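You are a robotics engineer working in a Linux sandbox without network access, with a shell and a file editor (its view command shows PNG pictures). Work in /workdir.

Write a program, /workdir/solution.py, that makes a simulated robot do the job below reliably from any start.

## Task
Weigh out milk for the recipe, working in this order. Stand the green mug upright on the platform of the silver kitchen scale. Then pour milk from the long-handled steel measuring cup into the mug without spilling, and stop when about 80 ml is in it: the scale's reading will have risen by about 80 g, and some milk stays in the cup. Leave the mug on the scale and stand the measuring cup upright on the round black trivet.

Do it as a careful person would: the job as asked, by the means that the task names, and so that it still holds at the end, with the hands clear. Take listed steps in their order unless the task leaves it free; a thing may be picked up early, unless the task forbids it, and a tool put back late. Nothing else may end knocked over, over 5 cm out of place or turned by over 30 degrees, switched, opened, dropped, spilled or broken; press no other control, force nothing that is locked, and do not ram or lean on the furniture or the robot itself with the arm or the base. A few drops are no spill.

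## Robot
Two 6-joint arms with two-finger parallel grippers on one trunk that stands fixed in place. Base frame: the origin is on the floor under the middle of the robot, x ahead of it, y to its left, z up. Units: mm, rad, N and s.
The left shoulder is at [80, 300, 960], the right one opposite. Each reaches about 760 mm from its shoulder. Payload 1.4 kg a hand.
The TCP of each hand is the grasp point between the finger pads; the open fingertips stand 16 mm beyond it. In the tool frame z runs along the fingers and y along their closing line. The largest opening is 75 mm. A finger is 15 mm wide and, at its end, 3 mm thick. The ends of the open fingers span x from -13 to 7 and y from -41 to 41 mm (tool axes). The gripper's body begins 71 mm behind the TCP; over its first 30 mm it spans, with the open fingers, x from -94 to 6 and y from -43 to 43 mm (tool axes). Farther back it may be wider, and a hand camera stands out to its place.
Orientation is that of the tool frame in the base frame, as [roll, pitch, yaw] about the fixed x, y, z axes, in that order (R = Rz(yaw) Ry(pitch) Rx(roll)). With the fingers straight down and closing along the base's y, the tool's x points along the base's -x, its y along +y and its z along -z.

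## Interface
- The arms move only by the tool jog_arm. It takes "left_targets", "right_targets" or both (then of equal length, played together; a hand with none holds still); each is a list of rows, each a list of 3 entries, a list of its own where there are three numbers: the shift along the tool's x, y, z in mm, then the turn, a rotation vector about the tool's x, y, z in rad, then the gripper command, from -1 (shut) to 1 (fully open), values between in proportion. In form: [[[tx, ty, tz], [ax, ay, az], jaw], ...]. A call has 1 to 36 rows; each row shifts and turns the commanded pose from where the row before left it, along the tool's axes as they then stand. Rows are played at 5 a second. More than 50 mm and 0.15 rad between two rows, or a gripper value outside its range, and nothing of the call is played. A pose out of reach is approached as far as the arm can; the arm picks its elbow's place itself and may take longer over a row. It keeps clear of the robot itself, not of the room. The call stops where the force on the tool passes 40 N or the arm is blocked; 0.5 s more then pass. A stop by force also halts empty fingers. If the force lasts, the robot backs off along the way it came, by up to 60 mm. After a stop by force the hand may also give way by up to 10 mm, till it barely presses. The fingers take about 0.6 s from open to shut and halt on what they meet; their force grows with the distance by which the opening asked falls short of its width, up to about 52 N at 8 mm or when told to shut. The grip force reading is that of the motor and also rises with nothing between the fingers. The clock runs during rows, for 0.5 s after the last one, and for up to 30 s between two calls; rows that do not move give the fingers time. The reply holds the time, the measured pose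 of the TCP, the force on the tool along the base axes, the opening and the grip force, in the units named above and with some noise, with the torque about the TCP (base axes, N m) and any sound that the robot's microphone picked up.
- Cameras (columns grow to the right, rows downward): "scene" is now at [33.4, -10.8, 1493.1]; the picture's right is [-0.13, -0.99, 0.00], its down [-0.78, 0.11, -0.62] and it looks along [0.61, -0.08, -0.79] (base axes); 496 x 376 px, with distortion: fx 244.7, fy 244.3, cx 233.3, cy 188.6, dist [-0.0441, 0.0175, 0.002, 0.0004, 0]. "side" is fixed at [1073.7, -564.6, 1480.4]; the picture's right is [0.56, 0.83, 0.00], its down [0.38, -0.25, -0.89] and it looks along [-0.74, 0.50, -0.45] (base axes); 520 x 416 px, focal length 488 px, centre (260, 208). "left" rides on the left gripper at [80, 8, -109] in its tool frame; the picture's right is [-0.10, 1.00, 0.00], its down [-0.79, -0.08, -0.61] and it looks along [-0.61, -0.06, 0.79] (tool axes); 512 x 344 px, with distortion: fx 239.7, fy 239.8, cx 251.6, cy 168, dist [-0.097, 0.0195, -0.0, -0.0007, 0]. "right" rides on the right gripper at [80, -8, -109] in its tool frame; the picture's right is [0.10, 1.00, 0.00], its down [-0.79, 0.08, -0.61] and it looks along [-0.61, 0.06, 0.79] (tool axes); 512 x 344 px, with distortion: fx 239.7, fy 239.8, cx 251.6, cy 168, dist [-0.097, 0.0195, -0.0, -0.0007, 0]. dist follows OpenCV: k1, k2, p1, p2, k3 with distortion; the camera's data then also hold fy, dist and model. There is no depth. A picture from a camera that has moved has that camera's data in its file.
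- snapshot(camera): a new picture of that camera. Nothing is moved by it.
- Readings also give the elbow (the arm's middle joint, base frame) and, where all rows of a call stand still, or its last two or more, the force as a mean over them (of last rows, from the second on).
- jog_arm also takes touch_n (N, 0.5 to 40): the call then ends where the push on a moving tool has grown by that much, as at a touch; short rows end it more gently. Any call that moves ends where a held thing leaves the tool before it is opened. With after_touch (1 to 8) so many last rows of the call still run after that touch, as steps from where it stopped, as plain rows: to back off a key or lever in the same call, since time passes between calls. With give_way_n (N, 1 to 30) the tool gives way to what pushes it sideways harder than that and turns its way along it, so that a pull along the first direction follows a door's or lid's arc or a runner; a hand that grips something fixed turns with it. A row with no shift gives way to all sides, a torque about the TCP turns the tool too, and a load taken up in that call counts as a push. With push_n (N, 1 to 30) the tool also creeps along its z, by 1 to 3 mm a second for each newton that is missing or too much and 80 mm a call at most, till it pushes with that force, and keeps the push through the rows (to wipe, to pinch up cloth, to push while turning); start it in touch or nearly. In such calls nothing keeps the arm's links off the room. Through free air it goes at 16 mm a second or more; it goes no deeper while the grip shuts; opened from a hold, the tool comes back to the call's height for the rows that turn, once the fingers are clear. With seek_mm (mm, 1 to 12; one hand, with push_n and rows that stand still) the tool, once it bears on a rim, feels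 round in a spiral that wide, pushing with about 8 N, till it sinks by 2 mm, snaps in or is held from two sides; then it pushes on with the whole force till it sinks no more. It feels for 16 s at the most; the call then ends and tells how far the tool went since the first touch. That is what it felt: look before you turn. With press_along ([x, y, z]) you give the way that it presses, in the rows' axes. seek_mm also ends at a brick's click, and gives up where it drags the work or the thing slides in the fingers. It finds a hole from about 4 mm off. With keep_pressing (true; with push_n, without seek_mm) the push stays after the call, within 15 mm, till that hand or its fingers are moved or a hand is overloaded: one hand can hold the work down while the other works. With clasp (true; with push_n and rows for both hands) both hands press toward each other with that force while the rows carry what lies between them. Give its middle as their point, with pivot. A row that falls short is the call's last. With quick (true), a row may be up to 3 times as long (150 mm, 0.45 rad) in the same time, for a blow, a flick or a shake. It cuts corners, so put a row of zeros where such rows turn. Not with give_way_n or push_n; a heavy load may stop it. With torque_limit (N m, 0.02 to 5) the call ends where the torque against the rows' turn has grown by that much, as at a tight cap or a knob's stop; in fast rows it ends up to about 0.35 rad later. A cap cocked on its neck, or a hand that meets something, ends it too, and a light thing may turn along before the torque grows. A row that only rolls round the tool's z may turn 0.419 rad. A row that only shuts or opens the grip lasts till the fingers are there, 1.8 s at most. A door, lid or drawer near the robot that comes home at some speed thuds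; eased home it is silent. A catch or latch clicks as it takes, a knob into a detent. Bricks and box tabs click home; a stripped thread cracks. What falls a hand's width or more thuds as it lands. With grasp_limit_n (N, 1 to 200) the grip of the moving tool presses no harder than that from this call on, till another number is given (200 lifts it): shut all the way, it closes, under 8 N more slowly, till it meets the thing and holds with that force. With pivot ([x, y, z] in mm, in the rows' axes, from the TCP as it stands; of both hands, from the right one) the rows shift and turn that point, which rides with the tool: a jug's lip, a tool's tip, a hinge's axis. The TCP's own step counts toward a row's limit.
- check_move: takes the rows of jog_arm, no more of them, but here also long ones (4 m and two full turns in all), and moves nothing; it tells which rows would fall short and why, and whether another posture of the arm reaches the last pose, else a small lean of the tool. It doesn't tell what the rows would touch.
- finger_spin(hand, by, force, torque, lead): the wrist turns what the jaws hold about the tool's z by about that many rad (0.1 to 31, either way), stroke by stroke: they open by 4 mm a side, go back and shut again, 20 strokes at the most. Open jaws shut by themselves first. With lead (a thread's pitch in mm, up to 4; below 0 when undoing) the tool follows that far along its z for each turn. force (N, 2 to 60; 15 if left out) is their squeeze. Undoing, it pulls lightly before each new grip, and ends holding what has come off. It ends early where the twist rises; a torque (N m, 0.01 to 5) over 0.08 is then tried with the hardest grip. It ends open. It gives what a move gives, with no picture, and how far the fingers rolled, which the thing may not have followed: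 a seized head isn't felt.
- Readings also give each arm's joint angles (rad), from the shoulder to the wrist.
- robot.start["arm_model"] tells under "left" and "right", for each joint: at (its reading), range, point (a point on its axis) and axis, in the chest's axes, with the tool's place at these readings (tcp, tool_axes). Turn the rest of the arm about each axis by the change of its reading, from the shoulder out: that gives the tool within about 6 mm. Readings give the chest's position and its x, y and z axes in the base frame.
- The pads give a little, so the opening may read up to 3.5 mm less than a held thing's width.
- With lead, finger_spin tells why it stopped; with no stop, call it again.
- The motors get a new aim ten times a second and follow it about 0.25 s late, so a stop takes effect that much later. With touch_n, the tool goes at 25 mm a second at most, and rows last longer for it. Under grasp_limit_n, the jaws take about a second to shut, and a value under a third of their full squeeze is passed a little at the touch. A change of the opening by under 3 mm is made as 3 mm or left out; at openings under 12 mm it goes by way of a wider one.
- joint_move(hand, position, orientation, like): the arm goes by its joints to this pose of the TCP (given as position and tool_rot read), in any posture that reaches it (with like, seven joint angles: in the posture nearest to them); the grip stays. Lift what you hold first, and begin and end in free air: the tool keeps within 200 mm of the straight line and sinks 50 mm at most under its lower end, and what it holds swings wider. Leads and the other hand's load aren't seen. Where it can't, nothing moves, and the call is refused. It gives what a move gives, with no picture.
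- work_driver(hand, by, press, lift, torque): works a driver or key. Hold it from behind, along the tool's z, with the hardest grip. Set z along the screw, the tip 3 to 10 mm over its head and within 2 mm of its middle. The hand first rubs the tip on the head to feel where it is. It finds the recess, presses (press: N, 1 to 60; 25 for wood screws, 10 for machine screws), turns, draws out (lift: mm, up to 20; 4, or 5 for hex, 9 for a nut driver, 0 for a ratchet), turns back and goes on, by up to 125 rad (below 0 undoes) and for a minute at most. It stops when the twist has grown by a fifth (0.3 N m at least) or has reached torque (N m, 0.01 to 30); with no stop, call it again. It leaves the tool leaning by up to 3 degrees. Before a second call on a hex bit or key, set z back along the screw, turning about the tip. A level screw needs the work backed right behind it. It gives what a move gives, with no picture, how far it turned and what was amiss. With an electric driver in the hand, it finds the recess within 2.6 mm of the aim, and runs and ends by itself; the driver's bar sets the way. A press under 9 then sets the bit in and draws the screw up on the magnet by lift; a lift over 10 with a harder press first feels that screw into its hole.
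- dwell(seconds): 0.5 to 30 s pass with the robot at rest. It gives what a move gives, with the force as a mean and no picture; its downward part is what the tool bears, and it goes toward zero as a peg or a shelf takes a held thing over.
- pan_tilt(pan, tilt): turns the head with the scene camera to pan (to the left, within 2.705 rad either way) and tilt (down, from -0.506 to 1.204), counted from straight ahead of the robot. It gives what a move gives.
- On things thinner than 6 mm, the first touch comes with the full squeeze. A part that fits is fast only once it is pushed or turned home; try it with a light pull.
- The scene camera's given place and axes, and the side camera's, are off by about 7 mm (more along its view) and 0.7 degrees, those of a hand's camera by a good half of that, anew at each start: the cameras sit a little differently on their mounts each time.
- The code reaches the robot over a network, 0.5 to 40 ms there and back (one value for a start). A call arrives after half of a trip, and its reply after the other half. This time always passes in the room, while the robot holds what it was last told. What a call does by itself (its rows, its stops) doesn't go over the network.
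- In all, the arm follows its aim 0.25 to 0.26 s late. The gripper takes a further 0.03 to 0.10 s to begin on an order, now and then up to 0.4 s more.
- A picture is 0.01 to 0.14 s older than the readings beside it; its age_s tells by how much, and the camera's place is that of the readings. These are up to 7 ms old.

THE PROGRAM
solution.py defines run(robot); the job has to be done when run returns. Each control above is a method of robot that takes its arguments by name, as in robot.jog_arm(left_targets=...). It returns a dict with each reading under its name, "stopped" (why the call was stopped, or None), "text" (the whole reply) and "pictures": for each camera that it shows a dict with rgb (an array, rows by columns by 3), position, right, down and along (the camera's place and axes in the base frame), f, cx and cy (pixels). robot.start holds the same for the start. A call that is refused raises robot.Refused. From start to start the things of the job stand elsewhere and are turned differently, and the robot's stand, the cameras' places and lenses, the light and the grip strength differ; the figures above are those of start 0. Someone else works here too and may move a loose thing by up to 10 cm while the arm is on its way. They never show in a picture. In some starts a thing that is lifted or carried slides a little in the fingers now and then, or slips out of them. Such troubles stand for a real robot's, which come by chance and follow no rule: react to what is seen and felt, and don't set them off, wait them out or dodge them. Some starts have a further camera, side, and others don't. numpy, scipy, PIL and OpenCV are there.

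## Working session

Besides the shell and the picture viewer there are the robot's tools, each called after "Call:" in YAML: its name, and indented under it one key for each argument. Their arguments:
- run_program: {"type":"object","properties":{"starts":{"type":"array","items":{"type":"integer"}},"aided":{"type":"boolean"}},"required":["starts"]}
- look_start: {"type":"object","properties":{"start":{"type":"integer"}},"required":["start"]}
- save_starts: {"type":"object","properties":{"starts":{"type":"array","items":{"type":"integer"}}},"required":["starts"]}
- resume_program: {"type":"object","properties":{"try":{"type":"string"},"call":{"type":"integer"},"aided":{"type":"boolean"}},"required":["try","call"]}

Start 0 reads:
clock: 0.0
left_position: [305.6, 300.0, 1032.6]
left_tool_rot: [-3.133, -0.002, -3.14]
left_ft_force: [-0.2, 0.3, -0.7]
left_wrist_torque: [-0.01, -0.01, -0.01]
left_finger_gap: 74.9
left_grip_force: 0.1
left_joint angles: [-0.005, 0.086, 0.0, 1.527, 1.531, 1.562, -0.003]
left_elbow: [102.9, 299.9, 1223.2]
right_position: [237.2, -463.0, 1034.9]
right_tool_rot: [-3.133, 0.001, 3.14]
right_ft_force: [0.5, -0.1, 0.8]
right_wrist_torque: [0.04, -0.01, -0.01]
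right_finger_gap: 74.9
right_grip_force: 0.1
right_joint angles: [-0.632, 0.023, 0.0, 1.583, 1.527, 1.578, -0.63]
right_elbow: [81.1, -314.9, 1223.9]
chest position: [-0.0, -0.0, 960.0]
chest axes: [[1.0, 0.0, 0.0], [0.0, 1.0, 0.0], [0.0, 0.0, 1.0]]
head pan, tilt: [-0.134, 0.906]
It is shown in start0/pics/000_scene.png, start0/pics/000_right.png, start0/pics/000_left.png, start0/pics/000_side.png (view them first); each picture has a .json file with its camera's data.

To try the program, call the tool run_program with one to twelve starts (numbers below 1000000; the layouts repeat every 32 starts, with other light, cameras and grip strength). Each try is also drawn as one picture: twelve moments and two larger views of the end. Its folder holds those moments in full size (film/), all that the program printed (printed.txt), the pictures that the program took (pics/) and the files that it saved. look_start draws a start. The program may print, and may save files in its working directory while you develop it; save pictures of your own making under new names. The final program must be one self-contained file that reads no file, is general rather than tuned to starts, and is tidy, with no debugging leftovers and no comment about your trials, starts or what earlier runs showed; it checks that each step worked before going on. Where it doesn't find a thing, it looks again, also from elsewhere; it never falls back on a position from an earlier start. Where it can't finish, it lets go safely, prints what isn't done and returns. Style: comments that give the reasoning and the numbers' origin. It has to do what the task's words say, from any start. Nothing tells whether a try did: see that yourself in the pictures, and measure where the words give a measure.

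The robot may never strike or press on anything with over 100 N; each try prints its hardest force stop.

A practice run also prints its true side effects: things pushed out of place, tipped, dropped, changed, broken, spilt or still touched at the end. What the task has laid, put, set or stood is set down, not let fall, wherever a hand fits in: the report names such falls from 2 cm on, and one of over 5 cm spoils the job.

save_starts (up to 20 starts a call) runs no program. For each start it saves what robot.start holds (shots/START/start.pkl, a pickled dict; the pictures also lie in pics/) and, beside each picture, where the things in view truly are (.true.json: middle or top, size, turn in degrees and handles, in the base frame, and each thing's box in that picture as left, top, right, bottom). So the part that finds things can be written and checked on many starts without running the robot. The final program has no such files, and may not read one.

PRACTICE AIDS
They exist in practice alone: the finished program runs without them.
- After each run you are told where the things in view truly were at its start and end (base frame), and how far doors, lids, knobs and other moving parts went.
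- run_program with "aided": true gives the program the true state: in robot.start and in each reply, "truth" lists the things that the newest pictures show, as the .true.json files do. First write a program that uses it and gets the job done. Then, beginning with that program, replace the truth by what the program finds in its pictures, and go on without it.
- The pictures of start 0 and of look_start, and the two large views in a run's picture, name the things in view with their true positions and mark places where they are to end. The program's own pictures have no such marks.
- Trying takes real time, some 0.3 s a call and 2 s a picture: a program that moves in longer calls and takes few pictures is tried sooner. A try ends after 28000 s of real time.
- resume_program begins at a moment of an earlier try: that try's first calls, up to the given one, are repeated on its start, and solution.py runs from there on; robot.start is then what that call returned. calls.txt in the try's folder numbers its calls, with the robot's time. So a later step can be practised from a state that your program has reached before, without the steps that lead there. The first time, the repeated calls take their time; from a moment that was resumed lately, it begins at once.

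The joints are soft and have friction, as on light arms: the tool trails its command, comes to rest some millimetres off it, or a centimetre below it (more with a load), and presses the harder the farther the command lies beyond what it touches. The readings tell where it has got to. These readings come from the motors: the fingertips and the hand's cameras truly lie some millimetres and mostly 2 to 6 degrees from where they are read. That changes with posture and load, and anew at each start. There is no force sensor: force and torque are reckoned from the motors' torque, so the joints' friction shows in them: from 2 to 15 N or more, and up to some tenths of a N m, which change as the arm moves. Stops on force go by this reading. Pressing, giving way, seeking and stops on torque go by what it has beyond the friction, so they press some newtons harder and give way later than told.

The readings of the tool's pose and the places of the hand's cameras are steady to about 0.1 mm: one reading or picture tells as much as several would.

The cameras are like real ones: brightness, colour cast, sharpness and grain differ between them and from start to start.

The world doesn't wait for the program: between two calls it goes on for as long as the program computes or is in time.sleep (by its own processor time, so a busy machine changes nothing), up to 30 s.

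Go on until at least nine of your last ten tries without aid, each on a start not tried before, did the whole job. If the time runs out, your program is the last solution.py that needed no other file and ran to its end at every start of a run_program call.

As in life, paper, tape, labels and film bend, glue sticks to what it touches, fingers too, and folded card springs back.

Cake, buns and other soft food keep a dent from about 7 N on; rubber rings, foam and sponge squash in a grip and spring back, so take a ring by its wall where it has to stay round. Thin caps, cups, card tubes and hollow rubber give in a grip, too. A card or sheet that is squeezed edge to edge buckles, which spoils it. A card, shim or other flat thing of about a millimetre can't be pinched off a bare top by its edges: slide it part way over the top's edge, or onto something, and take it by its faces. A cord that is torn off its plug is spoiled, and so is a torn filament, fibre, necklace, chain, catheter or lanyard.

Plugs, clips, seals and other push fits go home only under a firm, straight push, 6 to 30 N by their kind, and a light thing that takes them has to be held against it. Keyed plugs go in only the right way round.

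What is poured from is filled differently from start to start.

```bash
cd /workdir; ls -laR . | head -50; cat start0/pics/*.json; nproc; free -g; python3 -c "import cv2, numpy, scipy; print(cv2.__version__, numpy.__version__, scipy.__version__)"
```

```text
.:
total 16
drwxr-xr-x  4 agent agent 4096 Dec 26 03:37 .
drwxr-xr-x 22 root  root  4096 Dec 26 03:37 ..
drwxr-xr-x  2 agent agent 4096 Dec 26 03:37 pics
drwxr-xr-x  3 agent agent 4096 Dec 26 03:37 start0

./pics:
total 8
drwxr-xr-x 2 agent agent 4096 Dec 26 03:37 .
drwxr-xr-x 4 agent agent 4096 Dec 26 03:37 ..

./start0:
total 12
drwxr-xr-x 3 agent agent 4096 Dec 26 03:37 .
drwxr-xr-x 4 agent agent 4096 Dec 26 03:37 ..
drwxr-xr-x 2 agent agent 4096 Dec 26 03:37 pics

./start0/pics:
total 1248
drwxr-xr-x 2 agent agent   4096 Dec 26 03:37 .
drwxr-xr-x 3 agent agent   4096 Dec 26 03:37 ..
-rw-r--r-- 1 agent agent    274 Jan  1  1970 000_left.json
-rw-r--r-- 1 agent agent 259868 Jan  1  1970 000_left.png
-rw-r--r-- 1 agent agent    273 Jan  1  1970 000_right.json
-rw-r--r-- 1 agent agent 246046 Jan  1  1970 000_right.png
-rw-r--r-- 1 agent agent    272 Jan  1  1970 000_scene.json
-rw-r--r-- 1 agent agent 331858 Jan  1  1970 000_scene.png
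-rw-r--r-- 1 agent agent    197 Jan  1  1970 000_side.json
-rw-r--r-- 1 agent agent 402113 Jan  1  1970 000_side.png
{"position": [226.1, 309.1, 1142.1], "right": [0.0955, 0.9954, -0.0092], "down": [0.7873, -0.0699, 0.6126], "along": [0.6091, -0.0657, -0.7903], "f": 239.7, "cx": 251.6, "cy": 168.0, "fy": 239.8, "dist": [-0.097, 0.0195, -0.0, -0.0007, 0], "model": "radial", "age_s": 0.048}{"position": [157.4, -470.3, 1143.1], "right": [-0.0965, 0.9953, -0.011], "down": [0.7851, 0.0828, 0.6138], "along": [0.6118, 0.0506, -0.7894], "f": 239.7, "cx": 251.6, "cy": 168.0, "fy": 239.8, "dist": [-0.097, 0.0195, -0.0, -0.0007, 0], "model": "radial", "age_s": 0.028}{"position": [33.4, -10.8, 1493.1], "right": [-0.1347, -0.9909, 0.0], "down": [-0.7801, 0.1061, -0.6166], "along": [0.611, -0.0831, -0.7872], "f": 244.7, "cx": 233.3, "cy": 188.6, "fy": 244.3, "dist": [-0.0441, 0.0175, 0.002, 0.0004, 0], "model": "radial", "age_s": 0.031}{"position": [1073.7, -564.6, 1480.4], "right": [0.5569, 0.8306, 0.0], "down": [0.3764, -0.2524, -0.8914], "along": [-0.7404, 0.4964, -0.4532], "f": 487.5, "cx": 260.0, "cy": 208.0, "age_s": 0.033}2
               total        used        free      shared  buff/cache   available
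Mem:               3           0           3           0           0           3
Swap:              0           0           0
4.12.0 2.3.5 1.16.1
```

View /workdir/start0/pics/000_scene.png

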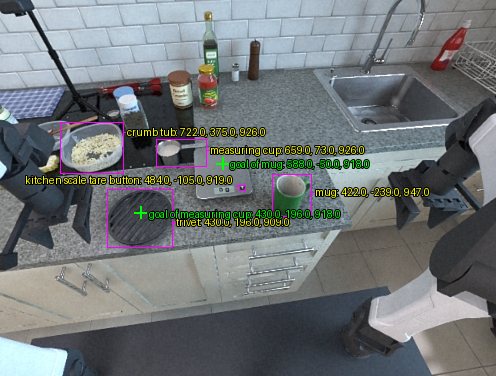

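View /workdir/start0/pics/000_right.png

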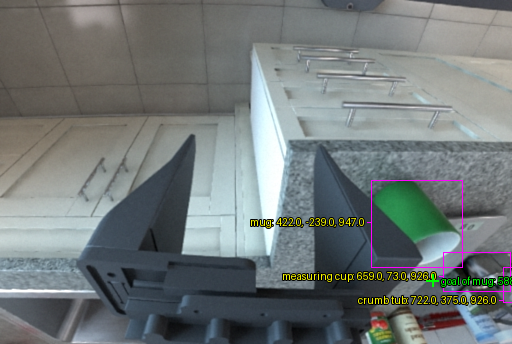

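View /workdir/start0/pics/000_left.png

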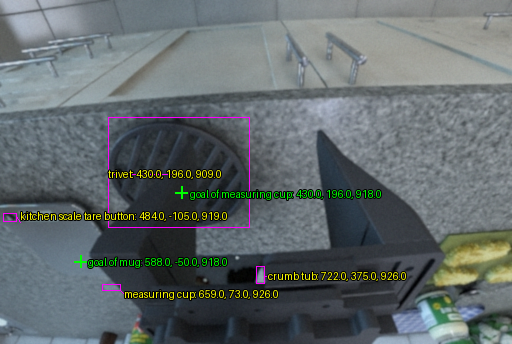

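View /workdir/start0/pics/000_side.png

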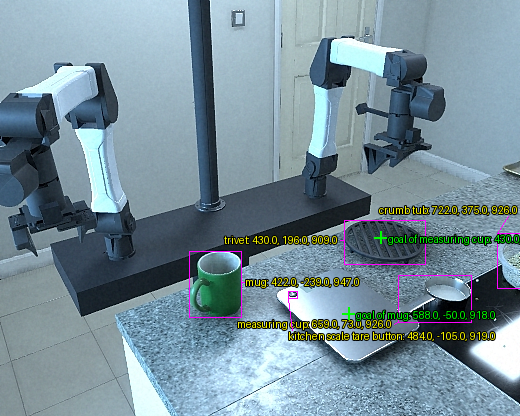

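Call:
save_starts:
  starts: [0,1,2,3,4,5,6,7,8,9,10,11,12,13,14,15,16,17,18,19]

```text
shots/0: start.pkl, pics/000_scene.true.json, pics/000_right.true.json, pics/000_left.true.json, pics/000_side.true.json
shots/1: start.pkl, pics/000_scene.true.json, pics/000_right.true.json, pics/000_left.true.json, pics/000_side.true.json
shots/2: start.pkl, pics/000_scene.true.json, pics/000_right.true.json, pics/000_left.true.json, pics/000_side.true.json
shots/3: start.pkl, pics/000_scene.true.json, pics/000_right.true.json, pics/000_left.true.json, pics/000_side.true.json
shots/4: start.pkl, pics/000_scene.true.json, pics/000_right.true.json, pics/000_left.true.json, pics/000_side.true.json
shots/5: start.pkl, pics/000_scene.true.json, pics/000_right.true.json, pics/000_left.true.json, pics/000_side.true.json
shots/6: start.pkl, pics/000_scene.true.json, pics/000_right.true.json, pics/000_left.true.json, pics/000_side.true.json
shots/7: start.pkl, pics/000_scene.true.json, pics/000_right.true.json, pics/000_left.true.json, pics/000_side.true.json
shots/8: start.pkl, pics/000_scene.true.json, pics/000_right.true.json, pics/000_left.true.json, pics/000_side.true.json
shots/9: start.pkl, pics/000_scene.true.json, pics/000_right.true.json, pics/000_left.true.json, pics/000_side.true.json
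shots/10: start.pkl, pics/000_scene.true.json, pics/000_right.true.json, pics/000_left.true.json, pics/000_side.true.json
shots/11: start.pkl, pics/000_scene.true.json, pics/000_right.true.json, pics/000_left.true.json, pics/000_side.true.json
shots/12: start.pkl, pics/000_scene.true.json, pics/000_right.true.json, pics/000_left.true.json, pics/000_side.true.json
shots/13: start.pkl, pics/000_scene.true.json, pics/000_right.true.json, pics/000_left.true.json, pics/000_side.true.json
shots/14: start.pkl, pics/000_scene.true.json, pics/000_right.true.json, pics/000_left.true.json, pics/000_side.true.json
shots/15: start.pkl, pics/000_scene.true.json, pics/000_right.true.json, pics/000_left.true.json, pics/000_side.true.json
shots/16: start.pkl, pics/000_scene.true.json, pics/000_right.true.json, pics/000_left.true.json, pics/000_side.true.json
shots/17: start.pkl, pics/000_scene.true.json, pics/000_right.true.json, pics/000_left.true.json, pics/000_side.true.json
shots/18: start.pkl, pics/000_scene.true.json, pics/000_right.true.json, pics/000_left.true.json, pics/000_side.true.json
shots/19: start.pkl, pics/000_scene.true.json, pics/000_right.true.json, pics/000_left.true.json, pics/000_side.true.json
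```

```bash
cd /workdir; ls shots/0 shots/0/pics; cat shots/0/pics/000_scene.true.json; echo; cat shots/0/pics/000_side.true.json; echo; python3 -c "
import pickle, pprint
s=pickle.load(open('shots/0/start.pkl','rb'))
for k,v in s.items():
    if k=='pictures':
        for c,p in v.items():
            print(c,{a:(b if a!='rgb' else b.shape) for a,b in p.items()})
    else:
        print(k, end=': '); pprint.pprint(v, width=200)
"
```

```text
shots/0:
pics
start.pkl

shots/0/pics:
000_left.json
000_left.png
000_left.true.json
000_right.json
000_right.png
000_right.true.json
000_scene.json
000_scene.png
000_scene.true.json
000_side.json
000_side.png
000_side.true.json
{"time_s": 0.0, "things": [{"name": "mug", "centre": [422.0, -239.0, 947.0], "size": [116.0, 78.0, 95.0], "yaw": -71.0, "tilt": 0, "foot_top_z": [900.0, 995.0], "handles": [[439.0, -290.0, 955.0]], "box": [272, 174, 311, 216]}, {"name": "kitchen scale pan", "top": [588.0, -50.0, 918.0], "size": [146.0, 140.0], "yaw": -90.0}, {"name": "measuring cup", "centre": [659.0, 73.0, 926.0], "size": [165.0, 78.0, 52.0], "yaw": -90.0, "tilt": 0, "foot_top_z": [900.0, 952.0], "handles": [[659.0, 24.0, 950.0]], "box": [156, 139, 206, 166]}, {"name": "trivet", "top": [430.0, 196.0, 918.0], "size": [122.0, 122.0], "yaw": 146.0}, {"name": "trivet", "centre": [430.0, 196.0, 909.0], "size": [180.0, 180.0, 18.0], "yaw": 146.0, "tilt": 0, "foot_top_z": [900.0, 918.0], "box": [107, 189, 172, 247]}, {"name": "crumb tub", "centre": [722.0, 375.0, 926.0], "size": [202.0, 216.0, 52.0], "yaw": -73.0, "tilt": 0, "foot_top_z": [900.0, 952.0], "box": [60, 122, 123, 173]}, {"name": "kitchen scale tare button", "centre": [484.0, -105.0, 919.0], "handles": [[484.0, -105.0, 921.0]], "moves": "slides", "axis": [0.0, 0.0, -1.0], "now": -0.0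, "shut_open": [0.0, 2.0], "box": [239, 185, 245, 190]}]}
{"time_s": 0.0, "things": [{"name": "mug", "centre": [422.0, -239.0, 947.0], "size": [116.0, 78.0, 95.0], "yaw": -71.0, "tilt": 0, "foot_top_z": [900.0, 995.0], "handles": [[439.0, -290.0, 955.0]], "box": [189, 251, 241, 317]}, {"name": "kitchen scale pan", "top": [588.0, -50.0, 918.0], "size": [146.0, 140.0], "yaw": -90.0}, {"name": "measuring cup", "centre": [659.0, 73.0, 926.0], "size": [165.0, 78.0, 52.0], "yaw": -90.0, "tilt": 0, "foot_top_z": [900.0, 952.0], "handles": [[659.0, 24.0, 950.0]], "box": [398, 275, 471, 322]}, {"name": "trivet", "top": [430.0, 196.0, 918.0], "size": [122.0, 122.0], "yaw": 146.0}, {"name": "trivet", "centre": [430.0, 196.0, 909.0], "size": [180.0, 180.0, 18.0], "yaw": 146.0, "tilt": 0, "foot_top_z": [900.0, 918.0], "box": [344, 220, 425, 264]}, {"name": "crumb tub", "centre": [722.0, 375.0, 926.0], "size": [202.0, 216.0, 52.0], "yaw": -73.0, "tilt": 0, "foot_top_z": [900.0, 952.0], "box": [497, 233, 520, 288]}, {"name": "kitchen scale tare button", "centre": [484.0, -105.0, 919.0], "handles": [[484.0, -105.0, 921.0]], "moves": "slides", "axis": [0.0, 0.0, -1.0], "now": -0.0, "shut_open": [0.0, 2.0], "box": [288, 291, 297, 298]}]}
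stopped: None
text: ('clock: 0.0\n'
 'left_position: [305.6, 300.0, 1032.6]\n'
 'left_tool_rot: [-3.133, -0.002, -3.14]\n'
 'left_ft_force: [-0.2, 0.3, -0.7]\n'
 'left_wrist_torque: [-0.01, -0.01, -0.01]\n'
 'left_finger_gap: 74.9\n'
 'left_grip_force: 0.1\n'
 'left_joint angles: [-0.005, 0.086, 0.0, 1.527, 1.531, 1.562, -0.003]\n'
 'left_elbow: [102.9, 299.9, 1223.2]\n'
 'right_position: [237.2, -463.0, 1034.9]\n'
 'right_tool_rot: [-3.133, 0.001, 3.14]\n'
 'right_ft_force: [0.5, -0.1, 0.8]\n'
 'right_wrist_torque: [0.04, -0.01, -0.01]\n'
 'right_finger_gap: 74.9\n'
 'right_grip_force: 0.1\n'
 'right_joint angles: [-0.632, 0.023, 0.0, 1.583, 1.527, 1.578, -0.63]\n'
 'right_elbow: [81.1, -314.9, 1223.9]\n'
 'chest position: [-0.0, -0.0, 960.0]\n'
 'chest axes: [[1.0, 0.0, 0.0], [0.0, 1.0, 0.0], [0.0, 0.0, 1.0]]\n'
 'head pan, tilt: [-0.134, 0.906]')
clock: 0.0
left_position: [305.6, 300.0, 1032.6]
left_tool_rot: [-3.133, -0.002, -3.14]
left_ft_force: [-0.2, 0.3, -0.7]
left_wrist_torque: [-0.01, -0.01, -0.01]
left_finger_gap: 74.9
left_grip_force: 0.1
left_joint angles: [-0.005, 0.086, 0.0, 1.527, 1.531, 1.562, -0.003]
left_elbow: [102.9, 299.9, 1223.2]
right_position: [237.2, -463.0, 1034.9]
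right_tool_rot: [-3.133, 0.001, 3.14]
right_ft_force: [0.5, -0.1, 0.8]
right_wrist_torque: [0.04, -0.01, -0.01]
right_finger_gap: 74.9
right_grip_force: 0.1
right_joint angles: [-0.632, 0.023, 0.0, 1.583, 1.527, 1.578, -0.63]
right_elbow: [81.1, -314.9, 1223.9]
chest position: [-0.0, -0.0, 960.0]
chest axes: [[1.0, 0.0, 0.0], [0.0, 1.0, 0.0], [0.0, 0.0, 1.0]]
head pan, tilt: [-0.134, 0.906]
scene {'position': array([  33.4,  -10.8, 1493.1]), 'right': array([-0.1347, -0.9909,  0.    ]), 'down': array([-0.7801,  0.1061, -0.6166]), 'along': array([ 0.611 , -0.0831, -0.7872]), 'f': 244.7, 'cx': 233.3, 'cy': 188.6, 'fy': 244.3, 'dist': array([-0.0441,  0.0175,  0.002 ,  0.0004,  0.    ]), 'model': 'radial', 'age_s': 0.031, 'rgb': (376, 496, 3)}
right {'position': array([ 157.4, -470.3, 1143.1]), 'right': array([-0.0965,  0.9953, -0.011 ]), 'down': array([0.7851, 0.0828, 0.6138]), 'along': array([ 0.6118,  0.0506, -0.7894]), 'f': 239.7, 'cx': 251.6, 'cy': 168.0, 'fy': 239.8, 'dist': array([-0.097 ,  0.0195, -0.    , -0.0007,  0.    ]), 'model': 'radial', 'age_s': 0.028, 'rgb': (344, 512, 3)}
left {'position': array([ 226.1,  309.1, 1142.1]), 'right': array([ 0.0955,  0.9954, -0.0092]), 'down': array([ 0.7873, -0.0699,  0.6126]), 'along': array([ 0.6091, -0.0657, -0.7903]), 'f': 239.7, 'cx': 251.6, 'cy': 168.0, 'fy': 239.8, 'dist': array([-0.097 ,  0.0195, -0.    , -0.0007,  0.    ]), 'model': 'radial', 'age_s': 0.048, 'rgb': (344, 512, 3)}
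side {'position': array([1073.7, -564.6, 1480.4]), 'right': array([0.5569, 0.8306, 0.    ]), 'down': array([ 0.3764, -0.2524, -0.8914]), 'along': array([-0.7404,  0.4964, -0.4532]), 'f': 487.5, 'cx': 260.0, 'cy': 208.0, 'age_s': 0.033, 'rgb': (416, 520, 3)}
arm_model: {'left': {'at': [-0.00541, 0.0857, 0.0, 1.52646, 1.53065, 1.56294, -0.00436],
          'axis': [[0.0, 0.0, -1.0], [-0.0055, 1.0, 0.0], [0.0, 0.0, 0.0], [-0.0055, 1.0, 0.0], [-0.0055, 1.0, 0.0], [1.0, 0.0055, -0.0011], [0.001, 0.0079, 1.0]],
          'point': [[60.0, 300.0, -40.9], [80.0, 300.1, 0.0], [80.0, 300.1, 0.0], [102.6, 300.2, 263.0], [349.8, 301.6, 312.9], [389.3, 301.8, 238.8], [349.7, 301.3, 203.6]],
          'range': [[-2.58309, 3.01942], [-1.53589, 2.05949], [0.0, 0.0], [0.03491, 3.05433], [-1.53589, 1.53589], [0.03491, 3.10669], [-2.05949, 2.05949]],
          'slides': [False, False, False, False, False, False, False],
          'tcp': [305.6, 300.2, 72.6],
          'tool_axes': [[-1.0, -0.0012, 0.001], [-0.0012, 1.0, -0.0079], [-0.001, -0.0079, -1.0]]},
 'right': {'at': [-0.63163, 0.02286, 0.0, 1.58354, 1.52751, 1.57708, -0.62989],
           'axis': [[0.0, 0.0, 1.0], [0.5904, 0.8071, 0.0], [0.0, 0.0, 0.0], [0.5904, 0.8071, 0.0], [0.5904, 0.8071, 0.0], [-0.8071, 0.5904, -0.0076], [0.0025, -0.0096, -1.0]],
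           'point': [[60.0, -300.0, -40.9], [76.2, -311.8, 0.0], [76.2, -311.8, 0.0], [81.0, -315.4, 263.9], [280.4, -461.2, 315.2], [312.7, -484.9, 241.5], [280.9, -461.9, 205.9]],
           'range': [[-2.58309, 3.01942], [-1.53589, 2.05949], [0.0, 0.0], [0.03491, 3.05433], [-1.53589, 1.53589], [0.03491, 3.10669], [-2.05949, 2.05949]],
           'slides': [False, False, False, False, False, False, False],
           'tcp': [237.2, -463.1, 74.8],
           'tool_axes': [[-1.0, 0.0017, -0.0025], [0.0017, 1.0, -0.0096], [0.0025, -0.0096, -1.0]]}}
```

Call:
save_starts:
  starts: [20,21,22,23,24,25,26,27,28,29,30,31]

```text
shots/20: start.pkl, pics/000_scene.true.json, pics/000_right.true.json, pics/000_left.true.json, pics/000_side.true.json
shots/21: start.pkl, pics/000_scene.true.json, pics/000_right.true.json, pics/000_left.true.json, pics/000_side.true.json
shots/22: start.pkl, pics/000_scene.true.json, pics/000_right.true.json, pics/000_left.true.json, pics/000_side.true.json
shots/23: start.pkl, pics/000_scene.true.json, pics/000_right.true.json, pics/000_left.true.json, pics/000_side.true.json
shots/24: start.pkl, pics/000_scene.true.json, pics/000_right.true.json, pics/000_left.true.json, pics/000_side.true.json
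shots/25: start.pkl, pics/000_scene.true.json, pics/000_right.true.json, pics/000_left.true.json, pics/000_side.true.json
shots/26: start.pkl, pics/000_scene.true.json, pics/000_right.true.json, pics/000_left.true.json, pics/000_side.true.json
shots/27: start.pkl, pics/000_scene.true.json, pics/000_right.true.json, pics/000_left.true.json, pics/000_side.true.json
shots/28: start.pkl, pics/000_scene.true.json, pics/000_right.true.json, pics/000_left.true.json, pics/000_side.true.json
shots/29: start.pkl, pics/000_scene.true.json, pics/000_right.true.json, pics/000_left.true.json, pics/000_side.true.json
shots/30: start.pkl, pics/000_scene.true.json, pics/000_right.true.json, pics/000_left.true.json, pics/000_side.true.json
shots/31: start.pkl, pics/000_scene.true.json, pics/000_right.true.json, pics/000_left.true.json, pics/000_side.true.json
```

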